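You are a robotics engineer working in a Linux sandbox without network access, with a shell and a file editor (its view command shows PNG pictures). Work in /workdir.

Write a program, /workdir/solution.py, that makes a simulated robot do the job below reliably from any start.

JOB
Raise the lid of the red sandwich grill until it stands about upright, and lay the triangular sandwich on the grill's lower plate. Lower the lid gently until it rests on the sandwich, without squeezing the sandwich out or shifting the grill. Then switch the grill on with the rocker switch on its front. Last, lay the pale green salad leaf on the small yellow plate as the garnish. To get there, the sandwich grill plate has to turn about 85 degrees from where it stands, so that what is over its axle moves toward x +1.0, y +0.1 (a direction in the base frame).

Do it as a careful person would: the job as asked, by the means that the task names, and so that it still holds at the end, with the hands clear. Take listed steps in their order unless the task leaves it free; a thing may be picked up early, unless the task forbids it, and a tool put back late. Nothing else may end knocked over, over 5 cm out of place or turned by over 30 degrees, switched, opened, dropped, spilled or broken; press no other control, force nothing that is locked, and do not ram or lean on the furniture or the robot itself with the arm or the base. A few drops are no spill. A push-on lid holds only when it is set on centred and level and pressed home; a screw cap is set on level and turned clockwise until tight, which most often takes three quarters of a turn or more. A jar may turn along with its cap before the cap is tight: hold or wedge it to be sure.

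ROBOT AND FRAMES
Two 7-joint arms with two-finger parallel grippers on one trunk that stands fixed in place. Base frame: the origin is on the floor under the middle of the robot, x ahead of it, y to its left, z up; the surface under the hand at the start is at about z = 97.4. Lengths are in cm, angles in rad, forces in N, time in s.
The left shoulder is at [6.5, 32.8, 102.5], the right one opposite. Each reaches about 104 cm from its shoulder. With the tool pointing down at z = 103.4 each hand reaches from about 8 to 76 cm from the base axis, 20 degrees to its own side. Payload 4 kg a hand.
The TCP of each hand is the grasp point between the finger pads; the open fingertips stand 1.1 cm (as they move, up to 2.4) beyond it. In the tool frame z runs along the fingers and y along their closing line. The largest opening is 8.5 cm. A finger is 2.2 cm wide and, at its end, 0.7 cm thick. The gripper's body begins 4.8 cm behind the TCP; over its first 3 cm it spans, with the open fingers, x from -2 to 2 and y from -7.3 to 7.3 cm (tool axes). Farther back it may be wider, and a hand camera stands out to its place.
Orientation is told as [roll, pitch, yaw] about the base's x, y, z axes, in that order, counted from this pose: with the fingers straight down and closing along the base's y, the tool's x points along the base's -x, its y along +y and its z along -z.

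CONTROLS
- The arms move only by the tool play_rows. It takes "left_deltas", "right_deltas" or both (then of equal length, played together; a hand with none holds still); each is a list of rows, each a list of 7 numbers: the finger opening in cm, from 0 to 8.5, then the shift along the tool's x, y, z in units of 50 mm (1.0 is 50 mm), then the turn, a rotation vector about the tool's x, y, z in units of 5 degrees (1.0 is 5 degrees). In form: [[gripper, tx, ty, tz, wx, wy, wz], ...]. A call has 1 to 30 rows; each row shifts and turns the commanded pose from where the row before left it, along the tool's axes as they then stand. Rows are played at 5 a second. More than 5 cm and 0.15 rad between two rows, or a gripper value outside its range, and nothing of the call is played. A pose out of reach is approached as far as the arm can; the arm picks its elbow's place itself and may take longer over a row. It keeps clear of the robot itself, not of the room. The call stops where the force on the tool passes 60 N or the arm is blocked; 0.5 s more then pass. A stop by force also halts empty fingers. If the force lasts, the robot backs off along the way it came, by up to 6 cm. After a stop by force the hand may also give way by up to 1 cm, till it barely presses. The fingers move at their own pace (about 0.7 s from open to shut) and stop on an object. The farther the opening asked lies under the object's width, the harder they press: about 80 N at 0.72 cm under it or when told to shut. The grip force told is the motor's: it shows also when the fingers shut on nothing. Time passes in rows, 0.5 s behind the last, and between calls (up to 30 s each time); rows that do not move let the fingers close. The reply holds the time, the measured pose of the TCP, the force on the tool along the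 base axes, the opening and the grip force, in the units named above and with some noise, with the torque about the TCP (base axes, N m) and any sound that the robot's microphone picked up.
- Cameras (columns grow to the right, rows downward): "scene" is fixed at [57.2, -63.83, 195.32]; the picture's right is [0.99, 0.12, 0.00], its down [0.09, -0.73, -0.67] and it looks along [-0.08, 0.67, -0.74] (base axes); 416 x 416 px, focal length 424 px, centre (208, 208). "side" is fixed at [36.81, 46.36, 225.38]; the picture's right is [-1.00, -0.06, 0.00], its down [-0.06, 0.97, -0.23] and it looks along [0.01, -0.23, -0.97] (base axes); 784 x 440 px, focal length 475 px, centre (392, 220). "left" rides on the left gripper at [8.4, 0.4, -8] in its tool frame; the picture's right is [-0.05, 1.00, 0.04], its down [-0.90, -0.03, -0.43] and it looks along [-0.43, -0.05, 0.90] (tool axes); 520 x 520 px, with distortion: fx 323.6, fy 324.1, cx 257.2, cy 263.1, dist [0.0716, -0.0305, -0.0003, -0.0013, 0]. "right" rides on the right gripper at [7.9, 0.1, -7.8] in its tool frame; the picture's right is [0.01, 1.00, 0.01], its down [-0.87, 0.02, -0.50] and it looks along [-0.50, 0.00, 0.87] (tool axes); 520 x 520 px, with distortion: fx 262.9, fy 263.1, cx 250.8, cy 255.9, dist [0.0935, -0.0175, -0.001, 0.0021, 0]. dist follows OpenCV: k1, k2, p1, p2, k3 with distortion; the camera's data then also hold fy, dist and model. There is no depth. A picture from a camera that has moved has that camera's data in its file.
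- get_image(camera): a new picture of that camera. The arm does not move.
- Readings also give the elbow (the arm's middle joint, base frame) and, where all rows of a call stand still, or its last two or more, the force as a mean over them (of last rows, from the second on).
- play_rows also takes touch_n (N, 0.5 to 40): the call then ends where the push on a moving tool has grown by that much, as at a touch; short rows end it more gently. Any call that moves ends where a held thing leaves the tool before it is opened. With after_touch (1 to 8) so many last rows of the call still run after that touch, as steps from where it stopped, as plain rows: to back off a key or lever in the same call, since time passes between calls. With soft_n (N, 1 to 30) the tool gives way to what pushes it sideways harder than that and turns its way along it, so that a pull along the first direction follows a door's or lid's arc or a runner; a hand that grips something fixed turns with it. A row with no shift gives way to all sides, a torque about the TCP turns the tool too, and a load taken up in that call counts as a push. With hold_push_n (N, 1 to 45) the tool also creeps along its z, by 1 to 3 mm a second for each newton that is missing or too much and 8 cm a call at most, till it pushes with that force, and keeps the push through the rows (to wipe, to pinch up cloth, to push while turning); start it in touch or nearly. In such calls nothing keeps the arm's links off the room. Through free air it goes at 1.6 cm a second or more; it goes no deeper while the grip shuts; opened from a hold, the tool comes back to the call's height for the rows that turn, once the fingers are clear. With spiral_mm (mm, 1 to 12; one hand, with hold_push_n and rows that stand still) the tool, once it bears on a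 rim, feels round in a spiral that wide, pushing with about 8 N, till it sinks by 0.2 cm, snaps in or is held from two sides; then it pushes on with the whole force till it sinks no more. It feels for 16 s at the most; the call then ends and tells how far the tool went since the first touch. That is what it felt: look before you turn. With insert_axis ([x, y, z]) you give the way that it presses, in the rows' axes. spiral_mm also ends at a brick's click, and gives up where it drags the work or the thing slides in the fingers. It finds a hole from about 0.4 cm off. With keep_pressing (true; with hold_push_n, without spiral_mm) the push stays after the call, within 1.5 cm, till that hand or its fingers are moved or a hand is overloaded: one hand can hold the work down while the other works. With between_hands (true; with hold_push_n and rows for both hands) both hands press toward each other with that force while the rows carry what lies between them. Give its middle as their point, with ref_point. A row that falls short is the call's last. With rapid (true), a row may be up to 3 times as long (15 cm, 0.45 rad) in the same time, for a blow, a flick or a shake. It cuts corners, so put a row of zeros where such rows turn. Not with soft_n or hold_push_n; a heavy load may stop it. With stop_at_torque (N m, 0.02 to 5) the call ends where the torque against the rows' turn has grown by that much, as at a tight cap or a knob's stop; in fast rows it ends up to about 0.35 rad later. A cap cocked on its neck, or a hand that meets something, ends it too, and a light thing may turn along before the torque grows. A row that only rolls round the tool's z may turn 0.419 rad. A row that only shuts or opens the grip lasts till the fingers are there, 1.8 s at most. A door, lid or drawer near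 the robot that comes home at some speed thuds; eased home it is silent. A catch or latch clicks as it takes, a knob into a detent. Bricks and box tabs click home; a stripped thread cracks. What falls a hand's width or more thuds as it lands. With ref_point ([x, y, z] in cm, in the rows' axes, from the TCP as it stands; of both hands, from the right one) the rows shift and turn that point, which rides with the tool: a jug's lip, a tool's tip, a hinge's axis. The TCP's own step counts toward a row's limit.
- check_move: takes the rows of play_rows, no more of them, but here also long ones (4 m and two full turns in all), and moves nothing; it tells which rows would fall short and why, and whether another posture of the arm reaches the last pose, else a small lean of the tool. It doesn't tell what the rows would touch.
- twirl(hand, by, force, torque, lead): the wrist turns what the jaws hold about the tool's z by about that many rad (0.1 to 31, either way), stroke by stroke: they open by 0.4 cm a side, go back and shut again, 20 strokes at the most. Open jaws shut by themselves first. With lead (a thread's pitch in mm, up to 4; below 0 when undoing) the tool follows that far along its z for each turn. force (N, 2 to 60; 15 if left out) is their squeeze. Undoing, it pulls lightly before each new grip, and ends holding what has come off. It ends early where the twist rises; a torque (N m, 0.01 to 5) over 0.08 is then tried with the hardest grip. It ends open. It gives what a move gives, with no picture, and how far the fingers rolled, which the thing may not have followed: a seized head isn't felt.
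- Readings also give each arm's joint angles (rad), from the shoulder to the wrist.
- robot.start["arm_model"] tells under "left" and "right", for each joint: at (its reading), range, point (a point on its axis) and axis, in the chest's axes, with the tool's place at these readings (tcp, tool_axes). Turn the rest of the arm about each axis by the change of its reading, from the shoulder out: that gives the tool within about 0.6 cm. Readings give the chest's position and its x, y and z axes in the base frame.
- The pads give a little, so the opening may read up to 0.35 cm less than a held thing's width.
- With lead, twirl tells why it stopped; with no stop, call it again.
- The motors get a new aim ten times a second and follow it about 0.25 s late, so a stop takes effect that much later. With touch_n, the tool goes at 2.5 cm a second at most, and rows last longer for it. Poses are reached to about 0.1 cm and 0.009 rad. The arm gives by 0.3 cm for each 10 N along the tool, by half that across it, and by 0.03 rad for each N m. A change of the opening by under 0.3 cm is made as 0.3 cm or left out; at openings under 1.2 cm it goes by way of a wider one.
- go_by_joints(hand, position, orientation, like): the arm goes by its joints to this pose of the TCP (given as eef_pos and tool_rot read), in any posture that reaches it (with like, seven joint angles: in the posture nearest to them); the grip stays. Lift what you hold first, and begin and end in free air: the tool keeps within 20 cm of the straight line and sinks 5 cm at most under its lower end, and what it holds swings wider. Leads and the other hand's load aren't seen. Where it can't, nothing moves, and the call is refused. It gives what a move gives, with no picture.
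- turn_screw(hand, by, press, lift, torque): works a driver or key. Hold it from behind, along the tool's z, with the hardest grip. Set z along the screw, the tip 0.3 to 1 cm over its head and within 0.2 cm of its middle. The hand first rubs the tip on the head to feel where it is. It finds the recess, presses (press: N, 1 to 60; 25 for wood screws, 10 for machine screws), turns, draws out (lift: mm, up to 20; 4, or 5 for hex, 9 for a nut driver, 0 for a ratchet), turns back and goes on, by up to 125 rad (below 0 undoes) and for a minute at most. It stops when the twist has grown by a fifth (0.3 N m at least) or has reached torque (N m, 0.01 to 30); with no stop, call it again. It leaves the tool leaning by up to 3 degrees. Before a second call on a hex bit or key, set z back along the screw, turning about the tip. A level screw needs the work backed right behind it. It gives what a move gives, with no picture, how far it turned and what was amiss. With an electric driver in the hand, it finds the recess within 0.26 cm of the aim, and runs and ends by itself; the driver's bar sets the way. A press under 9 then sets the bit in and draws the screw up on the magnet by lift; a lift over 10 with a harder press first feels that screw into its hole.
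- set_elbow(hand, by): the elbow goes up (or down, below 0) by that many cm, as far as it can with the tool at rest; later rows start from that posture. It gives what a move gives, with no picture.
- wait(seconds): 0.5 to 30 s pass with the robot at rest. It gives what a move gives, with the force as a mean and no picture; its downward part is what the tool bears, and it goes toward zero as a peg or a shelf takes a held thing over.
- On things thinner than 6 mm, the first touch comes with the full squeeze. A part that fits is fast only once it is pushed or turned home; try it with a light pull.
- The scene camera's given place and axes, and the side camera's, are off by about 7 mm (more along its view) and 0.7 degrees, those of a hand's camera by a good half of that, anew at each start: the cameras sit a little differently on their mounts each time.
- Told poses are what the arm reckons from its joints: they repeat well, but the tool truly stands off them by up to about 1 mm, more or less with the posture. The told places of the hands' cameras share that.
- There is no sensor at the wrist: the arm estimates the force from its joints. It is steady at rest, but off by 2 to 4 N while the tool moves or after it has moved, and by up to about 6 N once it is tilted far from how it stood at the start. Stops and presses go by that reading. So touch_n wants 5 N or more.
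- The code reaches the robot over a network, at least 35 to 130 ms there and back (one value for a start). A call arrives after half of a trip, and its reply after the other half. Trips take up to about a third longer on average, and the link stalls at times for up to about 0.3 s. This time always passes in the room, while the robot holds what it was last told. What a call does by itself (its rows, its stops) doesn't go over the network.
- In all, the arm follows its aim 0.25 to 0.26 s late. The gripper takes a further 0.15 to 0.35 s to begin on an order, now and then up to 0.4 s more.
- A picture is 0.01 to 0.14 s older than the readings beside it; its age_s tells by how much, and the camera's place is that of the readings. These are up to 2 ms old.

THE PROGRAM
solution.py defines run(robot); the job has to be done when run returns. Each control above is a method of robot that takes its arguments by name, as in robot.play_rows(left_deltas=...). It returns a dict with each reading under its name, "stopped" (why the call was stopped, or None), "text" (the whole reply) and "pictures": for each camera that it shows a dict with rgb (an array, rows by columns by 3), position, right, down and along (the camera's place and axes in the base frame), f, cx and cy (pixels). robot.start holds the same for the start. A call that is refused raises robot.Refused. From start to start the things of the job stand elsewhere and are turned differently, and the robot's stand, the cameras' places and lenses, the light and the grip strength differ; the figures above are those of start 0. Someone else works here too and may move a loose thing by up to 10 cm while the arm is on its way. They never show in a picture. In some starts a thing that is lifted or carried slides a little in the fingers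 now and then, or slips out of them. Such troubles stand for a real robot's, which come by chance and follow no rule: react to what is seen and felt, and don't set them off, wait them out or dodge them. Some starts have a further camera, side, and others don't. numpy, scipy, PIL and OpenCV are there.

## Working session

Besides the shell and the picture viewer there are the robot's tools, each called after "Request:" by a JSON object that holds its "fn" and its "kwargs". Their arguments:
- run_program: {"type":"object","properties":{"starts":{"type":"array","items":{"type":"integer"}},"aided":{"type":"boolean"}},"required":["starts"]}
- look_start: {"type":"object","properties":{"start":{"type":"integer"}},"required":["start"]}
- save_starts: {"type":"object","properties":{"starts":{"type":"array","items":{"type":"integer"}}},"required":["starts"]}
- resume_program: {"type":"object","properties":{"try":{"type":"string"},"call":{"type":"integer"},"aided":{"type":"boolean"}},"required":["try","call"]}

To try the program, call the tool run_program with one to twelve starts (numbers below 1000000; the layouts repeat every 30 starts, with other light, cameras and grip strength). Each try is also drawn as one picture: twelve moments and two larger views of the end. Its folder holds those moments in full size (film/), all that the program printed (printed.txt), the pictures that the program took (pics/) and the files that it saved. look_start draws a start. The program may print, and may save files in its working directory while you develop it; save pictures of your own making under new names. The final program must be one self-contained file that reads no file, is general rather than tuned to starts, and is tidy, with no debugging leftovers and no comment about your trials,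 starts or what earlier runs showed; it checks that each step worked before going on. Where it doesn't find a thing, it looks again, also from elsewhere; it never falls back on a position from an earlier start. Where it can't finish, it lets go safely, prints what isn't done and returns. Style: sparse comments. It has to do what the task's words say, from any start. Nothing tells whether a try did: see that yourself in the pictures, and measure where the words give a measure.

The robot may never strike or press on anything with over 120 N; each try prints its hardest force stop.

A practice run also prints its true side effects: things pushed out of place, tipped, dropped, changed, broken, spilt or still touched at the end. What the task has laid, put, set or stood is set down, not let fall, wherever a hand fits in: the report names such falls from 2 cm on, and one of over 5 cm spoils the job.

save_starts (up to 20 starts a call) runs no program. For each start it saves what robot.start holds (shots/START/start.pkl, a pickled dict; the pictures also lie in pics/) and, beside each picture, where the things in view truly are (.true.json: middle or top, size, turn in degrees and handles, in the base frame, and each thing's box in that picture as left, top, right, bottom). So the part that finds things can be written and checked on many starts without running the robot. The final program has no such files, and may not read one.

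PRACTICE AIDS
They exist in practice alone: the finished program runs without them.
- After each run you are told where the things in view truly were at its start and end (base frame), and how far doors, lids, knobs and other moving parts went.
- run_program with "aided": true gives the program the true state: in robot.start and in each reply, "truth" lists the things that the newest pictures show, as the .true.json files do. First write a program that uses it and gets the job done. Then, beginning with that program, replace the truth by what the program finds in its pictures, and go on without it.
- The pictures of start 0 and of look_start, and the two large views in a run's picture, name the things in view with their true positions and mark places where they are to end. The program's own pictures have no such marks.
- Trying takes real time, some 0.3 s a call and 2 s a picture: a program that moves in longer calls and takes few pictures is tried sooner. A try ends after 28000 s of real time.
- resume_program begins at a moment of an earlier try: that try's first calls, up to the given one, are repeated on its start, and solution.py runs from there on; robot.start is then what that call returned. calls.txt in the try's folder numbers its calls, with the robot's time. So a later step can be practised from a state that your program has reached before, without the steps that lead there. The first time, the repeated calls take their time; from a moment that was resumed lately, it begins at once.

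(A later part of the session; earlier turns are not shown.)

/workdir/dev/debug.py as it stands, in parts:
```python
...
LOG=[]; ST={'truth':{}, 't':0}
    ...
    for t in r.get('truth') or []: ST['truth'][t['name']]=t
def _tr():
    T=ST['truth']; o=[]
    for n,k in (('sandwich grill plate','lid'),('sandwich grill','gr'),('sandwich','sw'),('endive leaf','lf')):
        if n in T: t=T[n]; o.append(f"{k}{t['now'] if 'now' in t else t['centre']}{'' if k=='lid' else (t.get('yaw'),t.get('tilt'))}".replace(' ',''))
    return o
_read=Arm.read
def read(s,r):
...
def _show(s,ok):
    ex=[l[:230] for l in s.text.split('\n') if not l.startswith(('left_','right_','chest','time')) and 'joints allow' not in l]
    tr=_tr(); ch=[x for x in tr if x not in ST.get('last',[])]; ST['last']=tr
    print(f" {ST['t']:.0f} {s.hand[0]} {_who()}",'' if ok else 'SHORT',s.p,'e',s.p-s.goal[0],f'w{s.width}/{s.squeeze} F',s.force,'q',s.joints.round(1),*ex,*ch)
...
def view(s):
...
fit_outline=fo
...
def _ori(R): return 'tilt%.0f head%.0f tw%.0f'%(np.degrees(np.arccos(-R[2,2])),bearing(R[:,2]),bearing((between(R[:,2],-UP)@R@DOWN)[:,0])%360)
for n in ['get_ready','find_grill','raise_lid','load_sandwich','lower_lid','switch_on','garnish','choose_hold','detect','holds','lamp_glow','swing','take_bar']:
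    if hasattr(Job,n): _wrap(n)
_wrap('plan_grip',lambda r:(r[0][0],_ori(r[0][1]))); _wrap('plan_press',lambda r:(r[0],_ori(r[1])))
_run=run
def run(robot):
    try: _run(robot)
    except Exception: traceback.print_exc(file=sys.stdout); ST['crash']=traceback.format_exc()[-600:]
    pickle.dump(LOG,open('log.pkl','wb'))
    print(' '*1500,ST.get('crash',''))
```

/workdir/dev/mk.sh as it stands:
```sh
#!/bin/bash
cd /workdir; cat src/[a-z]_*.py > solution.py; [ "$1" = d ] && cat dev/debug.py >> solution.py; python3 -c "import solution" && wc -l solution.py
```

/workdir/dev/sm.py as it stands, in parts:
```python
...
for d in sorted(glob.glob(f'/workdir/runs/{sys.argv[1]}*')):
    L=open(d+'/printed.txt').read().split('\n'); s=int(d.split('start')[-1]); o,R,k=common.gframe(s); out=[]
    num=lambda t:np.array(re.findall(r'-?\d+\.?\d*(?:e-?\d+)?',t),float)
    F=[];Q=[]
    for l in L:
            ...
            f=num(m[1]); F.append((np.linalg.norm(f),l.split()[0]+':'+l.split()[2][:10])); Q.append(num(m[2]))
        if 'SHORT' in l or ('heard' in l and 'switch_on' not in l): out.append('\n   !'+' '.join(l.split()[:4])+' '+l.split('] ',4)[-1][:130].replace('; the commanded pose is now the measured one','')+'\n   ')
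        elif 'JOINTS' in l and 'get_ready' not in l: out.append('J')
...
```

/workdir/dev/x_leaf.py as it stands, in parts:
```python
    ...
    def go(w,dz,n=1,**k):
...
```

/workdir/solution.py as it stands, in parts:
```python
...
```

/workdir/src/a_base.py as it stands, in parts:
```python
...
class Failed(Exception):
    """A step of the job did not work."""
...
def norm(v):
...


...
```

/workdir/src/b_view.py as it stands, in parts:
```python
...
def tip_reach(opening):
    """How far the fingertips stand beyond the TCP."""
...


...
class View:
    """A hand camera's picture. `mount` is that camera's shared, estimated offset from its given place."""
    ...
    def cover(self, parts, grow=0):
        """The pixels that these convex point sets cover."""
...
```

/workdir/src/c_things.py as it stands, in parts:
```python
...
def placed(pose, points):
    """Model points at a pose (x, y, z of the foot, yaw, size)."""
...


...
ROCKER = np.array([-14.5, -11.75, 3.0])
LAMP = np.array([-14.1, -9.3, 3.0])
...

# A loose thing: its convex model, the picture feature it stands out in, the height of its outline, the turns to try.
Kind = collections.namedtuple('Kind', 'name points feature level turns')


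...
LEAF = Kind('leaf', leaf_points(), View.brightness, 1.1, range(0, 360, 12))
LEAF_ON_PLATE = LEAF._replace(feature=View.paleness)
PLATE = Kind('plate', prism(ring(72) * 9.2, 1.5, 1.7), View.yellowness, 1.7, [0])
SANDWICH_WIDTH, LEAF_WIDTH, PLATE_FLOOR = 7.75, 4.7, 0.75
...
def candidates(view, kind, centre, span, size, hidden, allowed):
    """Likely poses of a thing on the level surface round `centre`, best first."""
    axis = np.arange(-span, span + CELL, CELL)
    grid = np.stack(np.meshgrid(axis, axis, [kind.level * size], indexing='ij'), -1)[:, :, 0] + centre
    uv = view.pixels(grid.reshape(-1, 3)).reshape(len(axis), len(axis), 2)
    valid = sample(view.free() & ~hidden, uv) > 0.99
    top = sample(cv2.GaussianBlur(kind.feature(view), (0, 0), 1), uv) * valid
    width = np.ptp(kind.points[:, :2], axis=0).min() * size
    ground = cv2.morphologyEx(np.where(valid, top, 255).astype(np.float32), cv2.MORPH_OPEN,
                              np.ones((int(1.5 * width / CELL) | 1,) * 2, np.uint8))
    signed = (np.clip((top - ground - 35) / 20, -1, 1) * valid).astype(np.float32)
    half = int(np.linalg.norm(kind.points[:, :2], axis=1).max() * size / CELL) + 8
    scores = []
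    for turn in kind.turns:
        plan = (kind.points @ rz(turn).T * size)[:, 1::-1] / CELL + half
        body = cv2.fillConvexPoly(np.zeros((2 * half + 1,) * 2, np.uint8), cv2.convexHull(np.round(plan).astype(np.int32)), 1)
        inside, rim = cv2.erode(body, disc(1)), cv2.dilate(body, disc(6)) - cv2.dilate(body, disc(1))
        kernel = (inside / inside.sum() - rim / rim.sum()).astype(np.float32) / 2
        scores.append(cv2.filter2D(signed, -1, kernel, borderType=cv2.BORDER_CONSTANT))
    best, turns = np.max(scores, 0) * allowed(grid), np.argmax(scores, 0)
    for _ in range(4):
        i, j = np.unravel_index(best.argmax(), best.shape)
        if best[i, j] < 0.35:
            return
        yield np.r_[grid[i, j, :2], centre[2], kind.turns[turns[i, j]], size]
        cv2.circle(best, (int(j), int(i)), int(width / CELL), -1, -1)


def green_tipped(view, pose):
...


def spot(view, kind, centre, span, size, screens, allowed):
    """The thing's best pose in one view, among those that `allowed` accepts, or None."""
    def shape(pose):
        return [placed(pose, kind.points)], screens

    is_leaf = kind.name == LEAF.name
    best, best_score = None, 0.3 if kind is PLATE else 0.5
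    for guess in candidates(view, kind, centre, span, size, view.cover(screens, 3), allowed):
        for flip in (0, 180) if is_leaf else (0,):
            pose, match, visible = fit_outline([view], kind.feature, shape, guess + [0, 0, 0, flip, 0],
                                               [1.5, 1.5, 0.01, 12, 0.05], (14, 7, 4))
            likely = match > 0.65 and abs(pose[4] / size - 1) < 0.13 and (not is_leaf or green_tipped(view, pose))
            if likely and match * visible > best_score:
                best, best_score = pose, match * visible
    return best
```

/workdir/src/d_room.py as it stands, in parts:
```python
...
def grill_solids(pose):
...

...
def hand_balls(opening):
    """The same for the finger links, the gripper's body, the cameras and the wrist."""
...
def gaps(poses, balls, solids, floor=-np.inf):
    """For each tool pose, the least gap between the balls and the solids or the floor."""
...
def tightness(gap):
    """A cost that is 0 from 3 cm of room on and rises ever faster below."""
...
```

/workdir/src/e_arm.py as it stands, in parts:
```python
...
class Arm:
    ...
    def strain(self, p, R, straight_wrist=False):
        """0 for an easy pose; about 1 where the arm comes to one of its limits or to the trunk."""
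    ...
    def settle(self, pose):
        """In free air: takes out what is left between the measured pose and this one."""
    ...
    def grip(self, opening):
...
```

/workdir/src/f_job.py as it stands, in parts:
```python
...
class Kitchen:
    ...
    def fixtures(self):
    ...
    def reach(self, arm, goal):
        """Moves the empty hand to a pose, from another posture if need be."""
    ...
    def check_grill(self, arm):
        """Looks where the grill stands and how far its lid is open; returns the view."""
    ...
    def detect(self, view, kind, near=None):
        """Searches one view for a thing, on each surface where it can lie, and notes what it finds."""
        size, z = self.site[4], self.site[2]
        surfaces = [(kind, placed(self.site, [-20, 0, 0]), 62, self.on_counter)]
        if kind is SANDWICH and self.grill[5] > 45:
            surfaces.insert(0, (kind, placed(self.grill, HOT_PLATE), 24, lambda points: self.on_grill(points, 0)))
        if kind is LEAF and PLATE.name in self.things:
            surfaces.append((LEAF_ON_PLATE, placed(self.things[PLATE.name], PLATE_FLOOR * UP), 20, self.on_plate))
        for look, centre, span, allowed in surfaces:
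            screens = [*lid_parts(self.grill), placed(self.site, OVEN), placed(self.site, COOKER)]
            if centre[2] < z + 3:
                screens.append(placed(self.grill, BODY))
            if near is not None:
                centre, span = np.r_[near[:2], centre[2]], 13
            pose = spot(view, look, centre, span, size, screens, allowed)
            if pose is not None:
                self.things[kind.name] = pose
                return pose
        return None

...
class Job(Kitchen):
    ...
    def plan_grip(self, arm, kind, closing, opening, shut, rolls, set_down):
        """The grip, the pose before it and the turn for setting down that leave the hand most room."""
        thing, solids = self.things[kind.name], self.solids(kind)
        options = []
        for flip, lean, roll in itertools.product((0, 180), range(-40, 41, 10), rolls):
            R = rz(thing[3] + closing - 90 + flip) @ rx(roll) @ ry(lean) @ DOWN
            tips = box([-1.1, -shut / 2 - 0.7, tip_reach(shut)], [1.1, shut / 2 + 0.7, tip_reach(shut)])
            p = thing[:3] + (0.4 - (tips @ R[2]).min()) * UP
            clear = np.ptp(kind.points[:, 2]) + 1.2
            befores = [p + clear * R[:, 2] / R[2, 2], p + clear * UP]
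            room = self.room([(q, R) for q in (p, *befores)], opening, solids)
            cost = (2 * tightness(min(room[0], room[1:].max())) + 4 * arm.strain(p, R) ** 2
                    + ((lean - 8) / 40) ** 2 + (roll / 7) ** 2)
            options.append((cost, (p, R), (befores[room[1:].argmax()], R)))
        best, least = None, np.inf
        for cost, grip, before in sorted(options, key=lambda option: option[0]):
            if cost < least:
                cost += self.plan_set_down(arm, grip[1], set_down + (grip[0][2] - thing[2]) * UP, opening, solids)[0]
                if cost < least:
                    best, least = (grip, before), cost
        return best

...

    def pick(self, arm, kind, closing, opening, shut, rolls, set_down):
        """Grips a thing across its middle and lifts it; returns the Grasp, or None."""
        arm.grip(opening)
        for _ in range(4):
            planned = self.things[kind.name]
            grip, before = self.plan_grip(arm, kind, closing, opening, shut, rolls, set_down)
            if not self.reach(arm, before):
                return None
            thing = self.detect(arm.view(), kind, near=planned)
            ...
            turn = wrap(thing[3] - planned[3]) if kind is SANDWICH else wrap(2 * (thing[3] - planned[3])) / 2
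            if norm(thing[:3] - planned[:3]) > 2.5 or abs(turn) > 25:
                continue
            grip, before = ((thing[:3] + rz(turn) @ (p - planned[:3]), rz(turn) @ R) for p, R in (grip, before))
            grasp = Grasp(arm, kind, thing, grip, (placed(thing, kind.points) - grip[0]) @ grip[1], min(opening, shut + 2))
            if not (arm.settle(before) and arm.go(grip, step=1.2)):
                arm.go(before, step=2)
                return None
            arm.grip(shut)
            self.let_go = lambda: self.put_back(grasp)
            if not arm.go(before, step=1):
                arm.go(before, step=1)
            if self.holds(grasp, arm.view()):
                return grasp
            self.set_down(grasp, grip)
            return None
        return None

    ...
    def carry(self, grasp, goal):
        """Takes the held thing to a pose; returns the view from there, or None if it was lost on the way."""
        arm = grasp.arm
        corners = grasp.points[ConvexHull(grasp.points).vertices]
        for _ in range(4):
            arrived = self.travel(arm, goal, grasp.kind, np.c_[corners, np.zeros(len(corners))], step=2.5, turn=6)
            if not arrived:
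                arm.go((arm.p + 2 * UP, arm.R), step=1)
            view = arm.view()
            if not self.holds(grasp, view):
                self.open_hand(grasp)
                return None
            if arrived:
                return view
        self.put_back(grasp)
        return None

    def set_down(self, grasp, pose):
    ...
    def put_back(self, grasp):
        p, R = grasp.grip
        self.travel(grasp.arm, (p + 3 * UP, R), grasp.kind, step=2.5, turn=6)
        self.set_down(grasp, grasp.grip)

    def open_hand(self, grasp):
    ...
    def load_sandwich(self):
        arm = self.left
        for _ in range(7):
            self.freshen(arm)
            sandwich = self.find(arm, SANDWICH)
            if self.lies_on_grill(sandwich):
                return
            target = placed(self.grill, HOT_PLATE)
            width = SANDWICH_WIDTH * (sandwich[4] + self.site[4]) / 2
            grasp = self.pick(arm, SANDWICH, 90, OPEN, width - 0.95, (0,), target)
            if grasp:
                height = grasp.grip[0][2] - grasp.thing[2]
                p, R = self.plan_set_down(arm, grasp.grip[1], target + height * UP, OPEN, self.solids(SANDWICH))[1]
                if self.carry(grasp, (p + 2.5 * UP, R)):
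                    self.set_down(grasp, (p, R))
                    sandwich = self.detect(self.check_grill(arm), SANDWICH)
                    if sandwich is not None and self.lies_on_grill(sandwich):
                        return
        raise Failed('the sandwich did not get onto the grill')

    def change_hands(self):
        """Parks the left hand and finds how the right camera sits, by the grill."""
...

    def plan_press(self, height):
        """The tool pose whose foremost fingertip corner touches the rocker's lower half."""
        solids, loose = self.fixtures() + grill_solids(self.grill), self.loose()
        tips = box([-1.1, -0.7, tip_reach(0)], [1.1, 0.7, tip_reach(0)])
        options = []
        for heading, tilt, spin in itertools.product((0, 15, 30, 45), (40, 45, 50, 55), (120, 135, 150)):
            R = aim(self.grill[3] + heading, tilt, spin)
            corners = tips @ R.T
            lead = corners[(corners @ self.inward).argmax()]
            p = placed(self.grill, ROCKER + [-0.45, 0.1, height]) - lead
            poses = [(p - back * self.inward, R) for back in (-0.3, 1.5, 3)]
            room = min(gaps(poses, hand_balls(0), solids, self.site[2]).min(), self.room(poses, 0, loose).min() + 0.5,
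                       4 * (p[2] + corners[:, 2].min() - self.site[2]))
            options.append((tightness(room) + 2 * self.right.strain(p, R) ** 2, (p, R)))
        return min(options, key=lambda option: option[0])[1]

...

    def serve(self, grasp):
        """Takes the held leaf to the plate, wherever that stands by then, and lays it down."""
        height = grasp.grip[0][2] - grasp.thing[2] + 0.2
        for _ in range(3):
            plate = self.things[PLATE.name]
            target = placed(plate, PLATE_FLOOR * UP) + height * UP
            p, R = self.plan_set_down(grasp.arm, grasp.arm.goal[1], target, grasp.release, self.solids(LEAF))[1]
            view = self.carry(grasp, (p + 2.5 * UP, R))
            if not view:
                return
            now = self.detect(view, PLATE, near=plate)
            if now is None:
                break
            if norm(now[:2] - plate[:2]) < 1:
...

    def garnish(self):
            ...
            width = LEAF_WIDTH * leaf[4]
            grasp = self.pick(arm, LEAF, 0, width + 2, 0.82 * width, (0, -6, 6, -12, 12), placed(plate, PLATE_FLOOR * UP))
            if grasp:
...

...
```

View /workdir/pics/s.png

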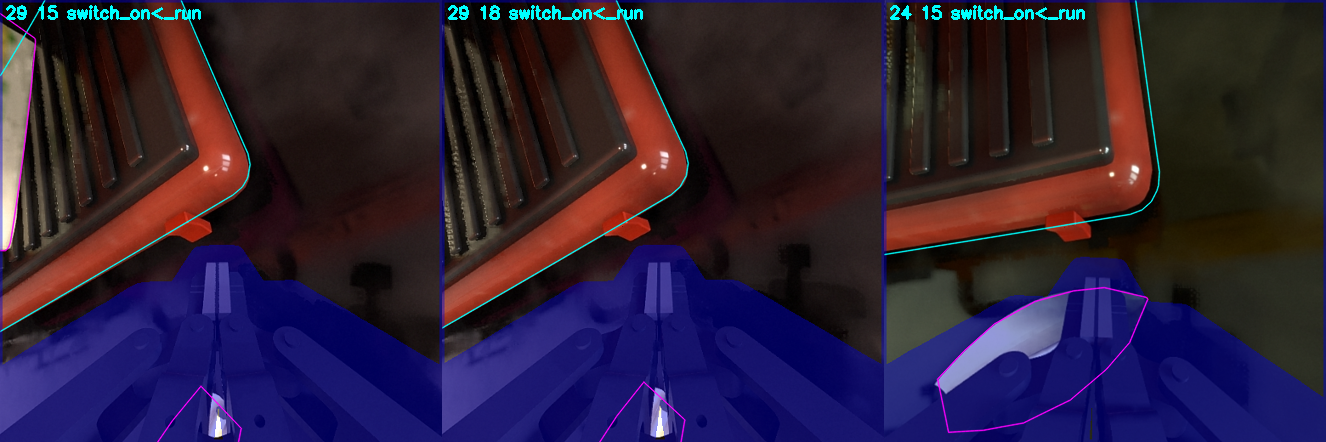

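```bash
cd /workdir; python3 - <<'E'
import re
p='src/f_job.py'; s=open(p).read()
def rep(a,b,n=1):
    global s
    assert s.count(a)==n,(a,s.count(a)); s=s.replace(a,b)
# switch
a=s.index('    def plan_press'); b=s.index('    def serve')
s=s[:a]+'''    def way_to_rocker(self, p, R):
        before = p - 0.7 * self.inward + 0.2 * UP
        return (before - 3 * R[:, 2] - 2 * self.inward, R), (before, R), (p, R)

    def plan_press(self, height):
        """Two poses of approach, and the one whose foremost fingertip corner touches the rocker's lower half."""
        solids, loose = self.fixtures() + grill_solids(self.grill), self.loose()
        tips = box([-1.1, -0.7, tip_reach(0)], [1.1, 0.7, tip_reach(0)])
        options = []
        for heading, tilt, spin in itertools.product((0, 15, 30, 45), (40, 45, 50, 55), (120, 135, 150)):
            R = aim(self.grill[3] + heading, tilt, spin)
            corners = tips @ R.T
            p = placed(self.grill, ROCKER + [-0.45, 0.1, height]) - corners[(corners @ self.inward).argmax()]
            way = self.way_to_rocker(p, R)
            room = min(gaps(way, hand_balls(0), solids, self.site[2]).min() - 0.3,
                       self.room(way, 0, loose).min(), 4 * (p[2] + corners[:, 2].min() - self.site[2]))
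            options.append((tightness(room) + 2 * self.right.strain(p, R) ** 2, way))
        return min(options, key=lambda option: option[0])[1]

    def press(self, p, R):
        """Creeps onto the rocker and follows its arc till it clicks; gives up before the grill would slide."""
        arm, tare, touch = self.right, self.right.force, None
        p = p - 0.5 * self.inward
        for _ in range(17):
            p = p + (0.13 * self.inward if touch is None else 0.1 * self.inward - 0.07 * UP)
            moved = arm.go((p, R))
            if 'click' in arm.text:
                return True
            push = (tare - arm.force) @ self.inward
            if push < 2.5:
                touch = None
            elif touch is None:
                touch = arm.p
            if not moved or push > 15 or (push > 6 and (arm.p - touch) @ self.inward > 0.5):
                break
        return False

    def lamp_glow(self, view):
        return view.rgb.min(2)[view.cover([placed(self.grill, LAMP + BALL * 0.8)])].max(initial=0)

    def switch_on(self):
        arm = self.right
        self.change_hands()
        for height in (-0.72, -0.9, -0.55, -0.72):
            far, before, touching = self.plan_press(height)
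            arm.grip(0)
            if self.reach(arm, far) and arm.go(before, step=1.2) and arm.settle(before):
                dark = self.lamp_glow(arm.view())
                clicked = self.press(*touching)
                arm.go(before)
                glow = self.lamp_glow(arm.view())
                arm.go(far, step=1.5)
                if glow > dark + 70 or (clicked and glow > 140):
                    return
            self.check_grill(arm)
        raise Failed("the grill's lamp did not come on")

'''+s[b:]
# leaf fold
rep("def pick(self, arm, kind, closing, opening, shut, rolls, set_down):","def pick(self, arm, kind, closing, opening, shut, rolls, set_down):")
rep('''            arm.grip(shut)
            self.let_go''','''            if kind is LEAF:
                # It folds as it is squeezed, and its rib needs room to go down.
                arm.grip(0.92 * LEAF_WIDTH * thing[4])
                grasp = grasp._replace(grip=(grip[0] + 0.9 * UP, grip[1]))
                arm.go(grasp.grip, step=0.5)
            arm.grip(shut)
            self.let_go''')
rep('''            self.set_down(grasp, grip)
            return None''','''            self.set_down(grasp, grasp.grip)
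            return None''')
rep("clear = np.ptp(kind.points[:, 2]) + 1.2","clear = max(np.ptp(kind.points[:, 2]) + 1.2, 3)")
rep("height = grasp.grip[0][2] - grasp.thing[2] + 0.2","height = grasp.grip[0][2] - grasp.thing[2]")
rep("view = self.carry(grasp, (p + 2.5 * UP, R))","view = self.carry(grasp, (p + 3.2 * UP, R))")
rep("if self.carry(grasp, (p + 2.5 * UP, R)):","if self.carry(grasp, (p + 3 * UP, R)):")
rep("np.c_[corners, np.zeros(len(corners))]","np.c_[corners, np.full(len(corners), 1.3)]")
rep("0.82 * width","0.78 * width")
rep("pose = spot(view, look, centre, span, size, screens, allowed)","pose = spot(view, look, centre, span, size, screens, allowed, self.things.get(kind.name))")
open(p,'w').write(s)

p='src/c_things.py'; s=open(p).read()
a=s.index('def spot(')
s=s[:a]+'''def spot(view, kind, centre, span, size, screens, allowed, expected):
    """The thing's best pose in one view, among those that `allowed` accepts, or None."""
    def shape(pose):
        return [placed(pose, kind.points)], screens

    guesses = list(candidates(view, kind, centre, span, size, view.cover(screens, 3), allowed))
    if expected is not None and allowed(expected[:3]):
        guesses.append(np.r_[expected[:2], centre[2], expected[3], size])
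    is_leaf = kind.name == LEAF.name
    best, best_score = None, 0.3 if kind is PLATE else 0.5
    for guess, flip in itertools.product(guesses, (0, 180) if is_leaf else (0,)):
        pose, match, visible = fit_outline([view], kind.feature, shape, guess + [0, 0, 0, flip, 0],
                                           [1.5, 1.5, 0.01, 12, 0.05], (14, 7, 4))
        likely = match > kind.match and abs(pose[4] / size - 1) < 0.13 and (not is_leaf or green_tipped(view, pose))
        if likely and match * visible > best_score:
            best, best_score = pose, match * visible
    return best


'''
rep("""# A loose thing: its convex model, the picture feature it stands out in, the height of its outline, the turns to try.
Kind = collections.namedtuple('Kind', 'name points feature level turns')""","""# A loose thing: its convex model, the picture feature it stands out in, the height of its outline,
# the turns to try, and the share of its outline that has to match.
Kind = collections.namedtuple('Kind', 'name points feature level turns match', defaults=[0.65])""")
rep("LEAF._replace(feature=View.paleness)","LEAF._replace(feature=View.paleness, match=0.78)")
rep("    for _ in range(4):\n        i, j = np.unravel","    for _ in range(7 if kind is LEAF_ON_PLATE else 4):\n        i, j = np.unravel")
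open(p,'w').write(s)

p='dev/debug.py'; s=open(p).read()
a=s.index('def _tr():'); b=s.index('_read=Arm.read')
s=s[:a]+'''SHORTN={'sandwich grill plate':'lid','sandwich grill':'gr','sandwich':'sw','endive leaf':'lf','used plate':'pl','sandwich grill switch':'rk'}
def _tr():
    o=[]; P=ST.setdefault('printed',{})
    for n,t in ST['truth'].items():
        v=np.array([t['now']/3]) if 'now' in t else np.r_[t['centre'],(t.get('tilt') or 0)/20]
        if n not in P: P[n]=v
        if np.abs(v-P[n]).max()>(0.15 if n in SHORTN else 0.45):
            P[n]=v; o.append(f"@{SHORTN.get(n,n)}{t['now'] if 'now' in t else t['centre']}{'' if 'now' in t else (t.get('yaw'),t.get('tilt'))}".replace(' ',''))
    return o
'''+s[b:]
rep("tr=_tr(); ch=[x for x in tr if x not in ST.get('last',[])]; ST['last']=tr","ch=_tr()",2)
rep("'swing','take_bar']","'swing','take_bar','press']")
rep("""_run=run
def run(robot):
    try: _run(robot)
    except Exception: traceback.print_exc(file=sys.stdout); ST['crash']=traceback.format_exc()[-600:]
    pickle.dump(LOG,open('log.pkl','wb'))
    print(' '*1500,ST.get('crash',''))""","""_run=run
import builtins
_OUT=[]
def print(*a,**k):
    if not _OUT: _OUT.append(open('dbg.txt','w'))
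    builtins.print(*a,**k,file=_OUT[0],flush=True)
    if a and str(a[0]).startswith('Stopped'): builtins.print(*a)
def run(robot):
    try: _run(robot)
    except Exception: print(traceback.format_exc()); builtins.print(traceback.format_exc()[-600:])
    pickle.dump(LOG,open('log.pkl','wb'))""")
open(p,'w').write(s)
p='dev/sm.py'; s=open(p).read()
rep("printed.txt","dbg.txt")
rep("        if 'SHORT' in l or ('heard' in l and 'switch_on' not in l)","""        if '@' in l:
            w=l.split(); who=w[2] if w[0]!='JOINTS' else w[3]
            for x in w:
                if x[0]=='@':
                    exp={'@lid':('swing','let_down','take_bar','leave_bar'),'@sw[':('pick','carry','set_down','put_back','open_hand'),'@lf[':('pick','carry','set_down','put_back','open_hand'),'@rk':('press','switch')}
                    if not any(x.startswith(k) and any(e in who for e in v) for k,v in exp.items()): out.append(f'<{w[0]}:{who[:18]}{x}>')
        if ' r press<' in l: pf=max(pf,np.linalg.norm(f[:2]))
        if l.startswith('* press'): out.append(f'P{l.split()[-1][0]}{pf:.0f}'); pf=0
        if 'SHORT' in l or ('heard' in l and 'switch_on' not in l)""")
rep("F=[];Q=[]","F=[];Q=[];pf=0")
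open(p,'w').write(s)
E
dev/mk.sh d
```

```text
1234 solution.py
```

Request:
{"fn": "run_program", "kwargs": {"starts": [29,24,22,10,4,6], "aided": true}}

```text
start 29: the program ran to its end; ended at 78 s after 43 calls; force stops 0; side effects: none; picture: runs/014_start29/film.png
truly, at the start (base frame, cm): sandwich grill plate middle [72.0, 5.9, 109.7], turned to -0.0 degrees (shut 0.0, open 100.0); sandwich middle [47.0, 32.6, 102.1], turned -26.0 degrees; endive leaf middle [46.6, 3.2, 100.4], turned 38.0 degrees; used plate middle [42.3, -21.6, 100.8], turned 34.0 degrees; rice cup middle [44.4, -39.9, 104.3], turned -108.0 degrees; rice cooker heat dial middle [56.9, -34.1, 105.3], turned to 210.0 degrees (shut 210.0, open 0.0); toaster oven timer dial middle [63.9, 41.0, 109.8], turned to 0.0 degrees (shut 0.0, open 270.0); toaster oven temperature dial middle [63.9, 41.0, 120.5], turned to 0.0 degrees (shut 0.0, open 270.0); popping corn cup middle [56.5, -56.7, 104.3], turned -87.0 degrees; rice cooker middle [71.0, -35.2, 110.0], turned -94.0 degrees; rice cooker lid middle [71.0, -35.2, 122.9], turned -94.0 degrees; can cupboard drawer middle [57.7, 24.9, 84.1], slid to 0.0 (shut 0.0, open 44.1); toaster oven door middle [67.3, 64.6, 115.2], turned to -0.0 degrees (shut 0.0, open 88.0); bread roll middle [50.1, 74.0, 102.2]
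truly, at the end (base frame, cm): sandwich grill plate middle [92.1, 4.3, 121.9], turned to 100.0 degrees (shut 0.0, open 100.0); sandwich middle [47.0, 32.6, 102.1], turned -26.0 degrees; second sandwich grill plate top [72.7, 5.8, 106.0], turned -95.0 degrees; sandwich grill switch middle [58.8, -5.0, 102.7], turned to -7.0 degrees (shut -7.0, open 7.0); endive leaf middle [46.6, 3.2, 100.4], turned 38.0 degrees; used plate middle [42.3, -21.6, 100.8], turned 34.0 degrees; rice cup middle [44.4, -39.9, 104.3], turned -108.0 degrees; rice cooker heat dial middle [56.9, -34.1, 105.3], turned to 210.0 degrees (shut 210.0, open 0.0); rice cooker lid middle [71.0, -35.2, 122.9], turned -94.0 degrees; rice cooker middle [71.0, -35.2, 110.0], turned -94.0 degrees; popping corn cup middle [56.5, -56.7, 104.3], turned -87.0 degrees; toaster oven temperature dial middle [63.9, 41.0, 120.5], turned to 0.0 degrees (shut 0.0, open 270.0); sandwich grill middle [74.5, 5.7, 103.3], turned -95.0 degrees; toaster oven timer dial middle [63.9, 41.0, 109.8], turned to 0.0 degrees (shut 0.0, open 270.0)
truly, parts that move: sandwich grill plate turns from 0 (shut) to 100 (open) degrees: -0 at the start, -0 to 100 on the way, 100 at the end; rice cooker heat dial turns from 210 (shut) to 0 (open) degrees: 210 at the start, 210 to 210 on the way, 210 at the end; toaster oven timer dial turns from 0 (shut) to 270 (open) degrees: 0 at the start, 0 to 0 on the way, 0 at the end; toaster oven temperature dial turns from 0 (shut) to 270 (open) degrees: 0 at the start, 0 to 0 on the way, 0 at the end; can cupboard drawer slides from 0 (shut) to 441 (open) mm: 0 at the start, 0 to 0 on the way, 0 at the end; toaster oven door turns from 0 (shut) to 88 (open) degrees: -0 at the start, -0 to -0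 on the way, -0 at the end; sandwich grill switch turns from -7 (shut) to 7 (open) degrees: -7 at the start, -7 to -7 on the way, -7 at the end
rm, eye, [-7, 0, 5], turn)
  File "solution.py", line 694, in look_at_grill
    return self.look(arm, placed(self.grill, eye), placed(self.grill, target), turn)
           ~~~~~~~~~^^^^^^^^^^^^^^^^^^^^^^^^^^^^^^^^^^^^^^^^^^^^^^^^^^^^^^^^^^^^^^^^
  File "solution.py", line 691, in look
    return arm.view()
           ~~~~~~~~^^
  File "solution.py", line 1205, in view
    ch=_tr()
  File "solution.py", line 1179, in _tr
    v=np.array([t['now']/3]) if 'now' in t else np.r_[t['centre'],(t.get('tilt') or 0)/20]
                                                      ~^^^^^^^^^^
KeyError: 'centre'

start 24: the program ran to its end; ended at 77 s after 43 calls; force stops 0; side effects: none; picture: runs/014_start24/film.png
truly, at the start (base frame, cm): sandwich grill plate middle [63.0, 3.9, 104.5], turned to -0.0 degrees (shut 0.0, open 100.0); sandwich middle [42.8, 29.2, 97.2], turned 86.0 degrees; sandwich grill switch middle [50.1, -6.0, 97.8], turned to -7.0 degrees (shut -7.0, open 7.0); endive leaf middle [44.3, -1.8, 95.6], turned -166.0 degrees; used plate middle [34.9, -26.9, 95.9], turned -85.0 degrees; rice cooker heat dial middle [47.3, -33.6, 100.3], turned to 210.0 degrees (shut 210.0, open 0.0); rice cup middle [37.8, -44.5, 99.3], turned -110.0 degrees; toaster oven temperature dial middle [56.5, 37.7, 114.7], turned to 0.0 degrees (shut 0.0, open 270.0); toaster oven timer dial middle [56.5, 37.7, 104.5], turned to 0.0 degrees (shut 0.0, open 270.0); rice cooker lid middle [60.6, -35.1, 117.0], turned -97.0 degrees; rice cooker middle [60.6, -35.1, 104.7], turned -97.0 degrees; toaster oven door middle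 [60.6, 60.0, 109.7], turned to -0.0 degrees (shut 0.0, open 88.0); can cupboard drawer middle [50.0, 22.5, 80.0], slid to 0.0 (shut 0.0, open 42.0); bread roll middle [49.0, 68.0, 97.3]; sandwich grill middle [65.4, 3.7, 98.4], turned -97.0 degrees
truly, at the end (base frame, cm): sandwich grill plate middle [82.1, 1.7, 116.1], turned to 100.0 degrees (shut 0.0, open 100.0); sandwich middle [42.8, 29.2, 97.2], turned 86.0 degrees; second sandwich grill plate top [63.6, 3.9, 100.9], turned -97.0 degrees; sandwich grill switch middle [50.1, -5.9, 97.8], turned to -7.0 degrees (shut -7.0, open 7.0); endive leaf middle [44.3, -1.8, 95.6], turned -166.0 degrees; used plate middle [34.9, -26.9, 95.9], turned -85.0 degrees; rice cooker heat dial middle [47.3, -33.6, 100.3], turned to 210.0 degrees (shut 210.0, open 0.0); rice cooker lid middle [60.6, -35.1, 117.0], turned -97.0 degrees; rice cup middle [37.8, -44.5, 99.3], turned -110.0 degrees; rice cooker middle [60.6, -35.1, 104.7], turned -97.0 degrees; sandwich grill middle [65.4, 3.7, 98.4], turned -97.0 degrees; toaster oven temperature dial middle [56.5, 37.7, 114.7], turned to 0.0 degrees (shut 0.0, open 270.0); popping corn cup middle [40.4, -59.2, 99.3], turned -133.0 degrees; toaster oven timer dial middle [56.5, 37.7, 104.5], turned to 0.0 degrees (shut 0.0, open 270.0)
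truly, parts that move: sandwich grill plate turns from 0 (shut) to 100 (open) degrees: -0 at the start, -0 to 100 on the way, 100 at the end; sandwich grill switch turns from -7 (shut) to 7 (open) degrees: -7 at the start, -7 to -7 on the way, -7 at the end; rice cooker heat dial turns from 210 (shut) to 0 (open) degrees: 210 at the start, 210 to 210 on the way, 210 at the end; toaster oven temperature dial turns from 0 (shut) to 270 (open) degrees: 0 at the start, 0 to 0 on the way, 0 at the end; toaster oven timer dial turns from 0 (shut) to 270 (open) degrees: 0 at the start, 0 to 0 on the way, 0 at the end; toaster oven door turns from 0 (shut) to 88 (open) degrees: -0 at the start, -0 to -0 on the way, -0 at the end; can cupboard drawer slides from 0 (shut) to 420 (open) mm: 0 at the start, 0 to 0 on the way, 0 at the end
rm, eye, [-7, 0, 5], turn)
  File "solution.py", line 694, in look_at_grill
    return self.look(arm, placed(self.grill, eye), placed(self.grill, target), turn)
           ~~~~~~~~~^^^^^^^^^^^^^^^^^^^^^^^^^^^^^^^^^^^^^^^^^^^^^^^^^^^^^^^^^^^^^^^^
  File "solution.py", line 691, in look
    return arm.view()
           ~~~~~~~~^^
  File "solution.py", line 1205, in view
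    ch=_tr()
  File "solution.py", line 1179, in _tr
    v=np.array([t['now']/3]) if 'now' in t else np.r_[t['centre'],(t.get('tilt') or 0)/20]
                                                      ~^^^^^^^^^^
KeyError: 'centre'

start 22: the program ran to its end; ended at 79 s after 42 calls; force stops 0; side effects: none; picture: runs/014_start22/film.png
truly, at the start (base frame, cm): sandwich grill plate middle [61.3, 14.7, 98.5], turned to -0.0 degrees (shut 0.0, open 100.0); sandwich middle [31.5, 44.5, 91.7], turned 82.0 degrees; sandwich grill switch middle [50.3, 3.9, 92.2], turned to -7.0 degrees (shut -7.0, open 7.0); endive leaf middle [33.7, 10.3, 90.1], turned -111.0 degrees; used plate middle [37.4, -12.4, 90.4], turned -16.0 degrees; toaster oven temperature dial middle [51.3, 45.6, 108.2], turned to 0.0 degrees (shut 0.0, open 270.0); rice cup middle [36.0, -31.5, 93.6], turned -123.0 degrees; toaster oven timer dial middle [51.3, 45.6, 98.6], turned to 0.0 degrees (shut 0.0, open 270.0); popping corn cup middle [48.1, -40.8, 93.6], turned -79.0 degrees; rice cooker heat dial middle [50.8, -22.4, 94.6], turned to 210.0 degrees (shut 210.0, open 0.0); rice cooker lid middle [63.5, -22.3, 110.4], turned -90.0 degrees; rice cooker middle [63.5, -22.3, 98.7], turned -90.0 degrees; sandwich grill middle [63.6, 14.7, 92.8], turned -90.0 degrees; toaster oven door middle [52.6, 67.1, 103.5], turned to -0.0 degrees (shut 0.0, open 88.0); bread roll middle [35.7, 65.9, 91.8]; can cupboard drawer middle [47.0, 30.7, 75.4], slid to 0.0 (shut 0.0, open 39.7)
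truly, at the end (base frame, cm): sandwich grill plate middle [79.5, 14.8, 109.5], turned to 100.0 degrees (shut 0.0, open 100.0); sandwich middle [31.5, 44.5, 91.7], turned 82.0 degrees; second sandwich grill plate top [61.9, 14.7, 95.2], turned -90.0 degrees; sandwich grill switch middle [50.3, 3.9, 92.2], turned to -7.0 degrees (shut -7.0, open 7.0); endive leaf middle [28.6, 16.8, 90.1], turned 14.0 degrees; used plate middle [37.4, -12.4, 90.4], turned -16.0 degrees; rice cup middle [36.0, -31.5, 93.6], turned -123.0 degrees; rice cooker lid middle [63.5, -22.3, 110.4], turned -90.0 degrees; rice cooker heat dial middle [50.8, -22.4, 94.6], turned to 210.0 degrees (shut 210.0, open 0.0); popping corn cup middle [48.1, -40.8, 93.6], turned -79.0 degrees; sandwich grill middle [63.6, 14.7, 92.8], turned -90.0 degrees; toaster oven temperature dial middle [51.3, 45.6, 108.2], turned to 0.0 degrees (shut 0.0, open 270.0); rice cooker middle [63.5, -22.3, 98.7], turned -90.0 degrees; toaster oven timer dial middle [51.3, 45.6, 98.6], turned to 0.0 degrees (shut 0.0, open 270.0); can cupboard drawer middle [47.0, 30.7, 75.4], slid to 0.0 (shut 0.0, open 39.7)
truly, parts that move: sandwich grill plate turns from 0 (shut) to 100 (open) degrees: -0 at the start, -0 to 100 on the way, 100 at the end; sandwich grill switch turns from -7 (shut) to 7 (open) degrees: -7 at the start, -7 to -7 on the way, -7 at the end; toaster oven temperature dial turns from 0 (shut) to 270 (open) degrees: 0 at the start, 0 to 0 on the way, 0 at the end; toaster oven timer dial turns from 0 (shut) to 270 (open) degrees: 0 at the start, 0 to 0 on the way, 0 at the end; rice cooker heat dial turns from 210 (shut) to 0 (open) degrees: 210 at the start, 210 to 210 on the way, 210 at the end; toaster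 oven door turns from 0 (shut) to 88 (open) degrees: -0 at the start, -0 to -0 on the way, -0 at the end; can cupboard drawer slides from 0 (shut) to 397 (open) mm: 0 at the start, 0 to 0 on the way, 0 at the end
rm, eye, [-7, 0, 5], turn)
  File "solution.py", line 694, in look_at_grill
    return self.look(arm, placed(self.grill, eye), placed(self.grill, target), turn)
           ~~~~~~~~~^^^^^^^^^^^^^^^^^^^^^^^^^^^^^^^^^^^^^^^^^^^^^^^^^^^^^^^^^^^^^^^^
  File "solution.py", line 691, in look
    return arm.view()
           ~~~~~~~~^^
  File "solution.py", line 1205, in view
    ch=_tr()
  File "solution.py", line 1179, in _tr
    v=np.array([t['now']/3]) if 'now' in t else np.r_[t['centre'],(t.get('tilt') or 0)/20]
                                                      ~^^^^^^^^^^
KeyError: 'centre'

start 10: the program ran to its end; ended at 76 s after 43 calls; force stops 0; side effects: none; picture: runs/014_start10/film.png
truly, at the start (base frame, cm): sandwich grill plate middle [67.9, 7.8, 93.6], turned to -0.0 degrees (shut 0.0, open 100.0); sandwich middle [52.9, 34.7, 87.0], turned -123.0 degrees; sandwich grill switch middle [57.5, -2.7, 87.5], turned to -7.0 degrees (shut -7.0, open 7.0); endive leaf middle [43.1, 0.5, 85.5], turned -149.0 degrees; used plate middle [42.9, -18.6, 85.8], turned 55.0 degrees; toaster oven temperature dial middle [58.1, 37.4, 102.9], turned to 0.0 degrees (shut 0.0, open 270.0); rice cup middle [42.3, -38.3, 88.9], turned -130.0 degrees; toaster oven timer dial middle [58.1, 37.4, 93.7], turned to 0.0 degrees (shut 0.0, open 270.0); rice cooker heat dial middle [58.2, -27.9, 89.8], turned to 210.0 degrees (shut 210.0, open 0.0); rice cooker lid middle [70.4, -27.7, 105.0], turned -89.0 degrees; toaster oven door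 middle [59.1, 58.0, 98.3], turned to -0.0 degrees (shut 0.0, open 88.0); popping corn cup middle [63.8, -46.8, 88.9], turned -140.0 degrees; rice cooker middle [70.4, -27.7, 93.8], turned -89.0 degrees; bread roll middle [47.4, 66.8, 87.1]
truly, at the end (base frame, cm): sandwich grill plate middle [85.4, 8.1, 104.2], turned to 100.0 degrees (shut 0.0, open 100.0); sandwich middle [52.9, 34.7, 87.0], turned -123.0 degrees; second sandwich grill plate top [68.5, 7.8, 90.4], turned -89.0 degrees; sandwich grill switch middle [57.5, -2.7, 87.5], turned to -7.0 degrees (shut -7.0, open 7.0); endive leaf middle [43.1, 0.5, 85.5], turned -149.0 degrees; used plate middle [42.9, -18.6, 85.8], turned 55.0 degrees; sandwich grill middle [70.1, 7.8, 88.1], turned -89.0 degrees; toaster oven temperature dial middle [58.1, 37.4, 102.9], turned to 0.0 degrees (shut 0.0, open 270.0); rice cup middle [42.3, -38.3, 88.9], turned -130.0 degrees; toaster oven timer dial middle [58.1, 37.4, 93.7], turned to 0.0 degrees (shut 0.0, open 270.0); rice cooker lid middle [70.4, -27.7, 105.0], turned -89.0 degrees; rice cooker heat dial middle [58.2, -27.9, 89.8], turned to 210.0 degrees (shut 210.0, open 0.0); can cupboard drawer middle [54.1, 23.0, 71.4], slid to 0.0 (shut 0.0, open 38.1); rice cooker middle [70.4, -27.7, 93.8], turned -89.0 degrees
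truly, parts that move: sandwich grill plate turns from 0 (shut) to 100 (open) degrees: -0 at the start, -0 to 100 on the way, 100 at the end; sandwich grill switch turns from -7 (shut) to 7 (open) degrees: -7 at the start, -7 to -7 on the way, -7 at the end; toaster oven temperature dial turns from 0 (shut) to 270 (open) degrees: 0 at the start, 0 to 0 on the way, 0 at the end; toaster oven timer dial turns from 0 (shut) to 270 (open) degrees: 0 at the start, 0 to 0 on the way, 0 at the end; rice cooker heat dial turns from 210 (shut) to 0 (open) degrees: 210 at the start, 210 to 210 on the way, 210 at the end; toaster oven door turns from 0 (shut) to 88 (open) degrees: -0 at the start, -0 to -0 on the way, -0 at the end; can cupboard drawer slides from 0 (shut) to 381 (open) mm: 0 at the start, 0 to 0 on the way, 0 at the end
rm, eye, [-7, 0, 5], turn)
  File "solution.py", line 694, in look_at_grill
    return self.look(arm, placed(self.grill, eye), placed(self.grill, target), turn)
           ~~~~~~~~~^^^^^^^^^^^^^^^^^^^^^^^^^^^^^^^^^^^^^^^^^^^^^^^^^^^^^^^^^^^^^^^^
  File "solution.py", line 691, in look
    return arm.view()
           ~~~~~~~~^^
  File "solution.py", line 1205, in view
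    ch=_tr()
  File "solution.py", line 1179, in _tr
    v=np.array([t['now']/3]) if 'now' in t else np.r_[t['centre'],(t.get('tilt') or 0)/20]
                                                      ~^^^^^^^^^^
KeyError: 'centre'

start 4: the program ran to its end; ended at 76 s after 43 calls; force stops 0; side effects: none; picture: runs/014_start4/film.png
truly, at the start (base frame, cm): sandwich grill plate middle [66.6, 10.2, 106.0], turned to -0.0 degrees (shut 0.0, open 100.0); sandwich middle [42.3, 24.3, 98.5], turned -102.0 degrees; sandwich grill switch middle [53.9, -0.8, 99.1], turned to -7.0 degrees (shut -7.0, open 7.0); endive leaf middle [38.0, -0.9, 96.8], turned -87.0 degrees; used plate middle [37.5, -20.0, 97.2], turned 3.0 degrees; rice cup middle [43.8, -37.5, 100.6], turned -46.0 degrees; rice cooker heat dial middle [52.8, -29.4, 101.6], turned to 210.0 degrees (shut 210.0, open 0.0); toaster oven temperature dial middle [57.7, 44.4, 116.5], turned to 0.0 degrees (shut 0.0, open 270.0); toaster oven timer dial middle [57.7, 44.4, 106.0], turned to 0.0 degrees (shut 0.0, open 270.0); popping corn cup middle [45.2, -57.8, 100.6], turned -139.0 degrees; rice cooker lid middle [66.6, -30.1, 118.9], turned -93.0 degrees; rice cooker middle [66.6, -30.1, 106.2], turned -93.0 degrees; can cupboard drawer middle [52.0, 28.4, 80.8], slid to 0.0 (shut 0.0, open 43.2); toaster oven door middle [60.4, 67.6, 111.3], turned to -0.0 degrees (shut 0.0, open 88.0); sandwich grill middle [69.0, 10.1, 99.7], turned -93.0 degrees
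truly, at the end (base frame, cm): sandwich grill plate middle [86.3, 9.2, 117.9], turned to 100.0 degrees (shut 0.0, open 100.0); sandwich middle [42.3, 24.3, 98.5], turned -102.0 degrees; second sandwich grill plate top [67.2, 10.2, 102.3], turned -93.0 degrees; sandwich grill switch middle [53.9, -0.8, 99.1], turned to -7.0 degrees (shut -7.0, open 7.0); endive leaf middle [38.0, -0.9, 96.8], turned -87.0 degrees; used plate middle [37.5, -20.0, 97.2], turned 3.0 degrees; rice cup middle [43.8, -37.5, 100.6], turned -46.0 degrees; rice cooker heat dial middle [52.8, -29.4, 101.6], turned to 210.0 degrees (shut 210.0, open 0.0); rice cooker lid middle [66.6, -30.1, 118.9], turned -93.0 degrees; rice cooker middle [66.6, -30.1, 106.2], turned -93.0 degrees; popping corn cup middle [45.2, -57.8, 100.6], turned -139.0 degrees; toaster oven temperature dial middle [57.7, 44.4, 116.5], turned to 0.0 degrees (shut 0.0, open 270.0); sandwich grill middle [69.0, 10.1, 99.7], turned -93.0 degrees; toaster oven timer dial middle [57.7, 44.4, 106.0], turned to 0.0 degrees (shut 0.0, open 270.0)
truly, parts that move: sandwich grill plate turns from 0 (shut) to 100 (open) degrees: -0 at the start, -0 to 100 on the way, 100 at the end; sandwich grill switch turns from -7 (shut) to 7 (open) degrees: -7 at the start, -7 to -7 on the way, -7 at the end; rice cooker heat dial turns from 210 (shut) to 0 (open) degrees: 210 at the start, 210 to 210 on the way, 210 at the end; toaster oven temperature dial turns from 0 (shut) to 270 (open) degrees: 0 at the start, 0 to 0 on the way, 0 at the end; toaster oven timer dial turns from 0 (shut) to 270 (open) degrees: 0 at the start, 0 to 0 on the way, 0 at the end; can cupboard drawer slides from 0 (shut) to 432 (open) mm: 0 at the start, 0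 to 0 on the way, 0 at the end; toaster oven door turns from 0 (shut) to 88 (open) degrees: -0 at the start, -0 to -0 on the way, -0 at the end
rm, eye, [-7, 0, 5], turn)
  File "solution.py", line 694, in look_at_grill
    return self.look(arm, placed(self.grill, eye), placed(self.grill, target), turn)
           ~~~~~~~~~^^^^^^^^^^^^^^^^^^^^^^^^^^^^^^^^^^^^^^^^^^^^^^^^^^^^^^^^^^^^^^^^
  File "solution.py", line 691, in look
    return arm.view()
           ~~~~~~~~^^
  File "solution.py", line 1205, in view
    ch=_tr()
  File "solution.py", line 1179, in _tr
    v=np.array([t['now']/3]) if 'now' in t else np.r_[t['centre'],(t.get('tilt') or 0)/20]
                                                      ~^^^^^^^^^^
KeyError: 'centre'

start 6: the program ran to its end; ended at 74 s after 41 calls; force stops 0; side effects: none; picture: runs/014_start6/film.png
truly, at the start (base frame, cm): sandwich grill plate middle [62.0, 13.6, 94.4], turned to -0.0 degrees (shut 0.0, open 100.0); sandwich middle [36.9, 12.4, 87.8], turned 152.0 degrees; sandwich grill switch middle [51.5, 3.0, 88.3], turned to -7.0 degrees (shut -7.0, open 7.0); endive leaf middle [33.9, 1.7, 86.3], turned 121.0 degrees; used plate middle [39.6, -17.6, 86.6], turned -32.0 degrees; toaster oven temperature dial middle [51.9, 43.3, 103.8], turned to 0.0 degrees (shut 0.0, open 270.0); rice cup middle [39.6, -39.6, 89.7], turned -51.0 degrees; toaster oven timer dial middle [51.9, 43.3, 94.5], turned to 0.0 degrees (shut 0.0, open 270.0); rice cooker heat dial middle [52.4, -22.3, 90.6], turned to 210.0 degrees (shut 210.0, open 0.0); popping corn cup middle [49.2, -49.4, 89.7], turned -139.0 degrees; rice cooker lid middle [64.7, -22.1, 105.9], turned -89.0 degrees; rice cooker middle [64.7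, -22.1, 94.6], turned -89.0 degrees; toaster oven door middle [52.8, 64.0, 99.2], turned to -0.0 degrees (shut 0.0, open 88.0); sandwich grill middle [64.2, 13.6, 88.8], turned -89.0 degrees; can cupboard drawer middle [47.9, 28.8, 72.1], slid to 0.0 (shut 0.0, open 38.3); popcorn bowl middle [54.8, -64.3, 89.7], turned -120.0 degrees
truly, at the end (base frame, cm): sandwich grill plate middle [79.5, 14.0, 105.0], turned to 100.0 degrees (shut 0.0, open 100.0); sandwich middle [36.9, 12.4, 87.8], turned 152.0 degrees; second sandwich grill plate top [62.6, 13.6, 91.2], turned -89.0 degrees; sandwich grill switch middle [51.5, 3.0, 88.3], turned to -7.0 degrees (shut -7.0, open 7.0); endive leaf middle [34.0, 7.6, 86.3], turned 26.0 degrees; used plate middle [39.6, -17.6, 86.6], turned -32.0 degrees; toaster oven temperature dial middle [51.9, 43.3, 103.8], turned to 0.0 degrees (shut 0.0, open 270.0); sandwich grill middle [64.2, 13.6, 88.8], turned -89.0 degrees; rice cooker lid middle [64.7, -22.1, 105.9], turned -89.0 degrees; rice cup middle [39.6, -39.6, 89.7], turned -51.0 degrees; rice cooker heat dial middle [52.4, -22.3, 90.6], turned to 210.0 degrees (shut 210.0, open 0.0); toaster oven timer dial middle [51.9, 43.3, 94.5], turned to 0.0 degrees (shut 0.0, open 270.0); popping corn cup middle [49.2, -49.4, 89.7], turned -139.0 degrees; rice cooker middle [64.7, -22.1, 94.6], turned -89.0 degrees; can cupboard drawer middle [47.9, 28.8, 72.1], slid to 0.0 (shut 0.0, open 38.3); grocery carton middle [67.0, -3.6, 142.2], turned -86.0 degrees
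truly, parts that move: sandwich grill plate turns from 0 (shut) to 100 (open) degrees: -0 at the start, -0 to 100 on the way, 100 at the end; sandwich grill switch turns from -7 (shut) to 7 (open) degrees: -7 at the start, -7 to -7 on the way, -7 at the end; toaster oven temperature dial turns from 0 (shut) to 270 (open) degrees: 0 at the start, 0 to 0 on the way, 0 at the end; toaster oven timer dial turns from 0 (shut) to 270 (open) degrees: 0 at the start, 0 to 0 on the way, 0 at the end; rice cooker heat dial turns from 210 (shut) to 0 (open) degrees: 210 at the start, 210 to 210 on the way, 210 at the end; toaster oven door turns from 0 (shut) to 88 (open) degrees: -0 at the start, -0 to -0 on the way, -0 at the end; can cupboard drawer slides from 0 (shut) to 383 (open) mm: 0 at the start, 0 to 0 on the way, 0 at the end
rm, eye, [-7, 0, 5], turn)
  File "solution.py", line 694, in look_at_grill
    return self.look(arm, placed(self.grill, eye), placed(self.grill, target), turn)
           ~~~~~~~~~^^^^^^^^^^^^^^^^^^^^^^^^^^^^^^^^^^^^^^^^^^^^^^^^^^^^^^^^^^^^^^^^
  File "solution.py", line 691, in look
    return arm.view()
           ~~~~~~~~^^
  File "solution.py", line 1205, in view
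    ch=_tr()
  File "solution.py", line 1179, in _tr
    v=np.array([t['now']/3]) if 'now' in t else np.r_[t['centre'],(t.get('tilt') or 0)/20]
                                                      ~^^^^^^^^^^
KeyError: 'centre'
```

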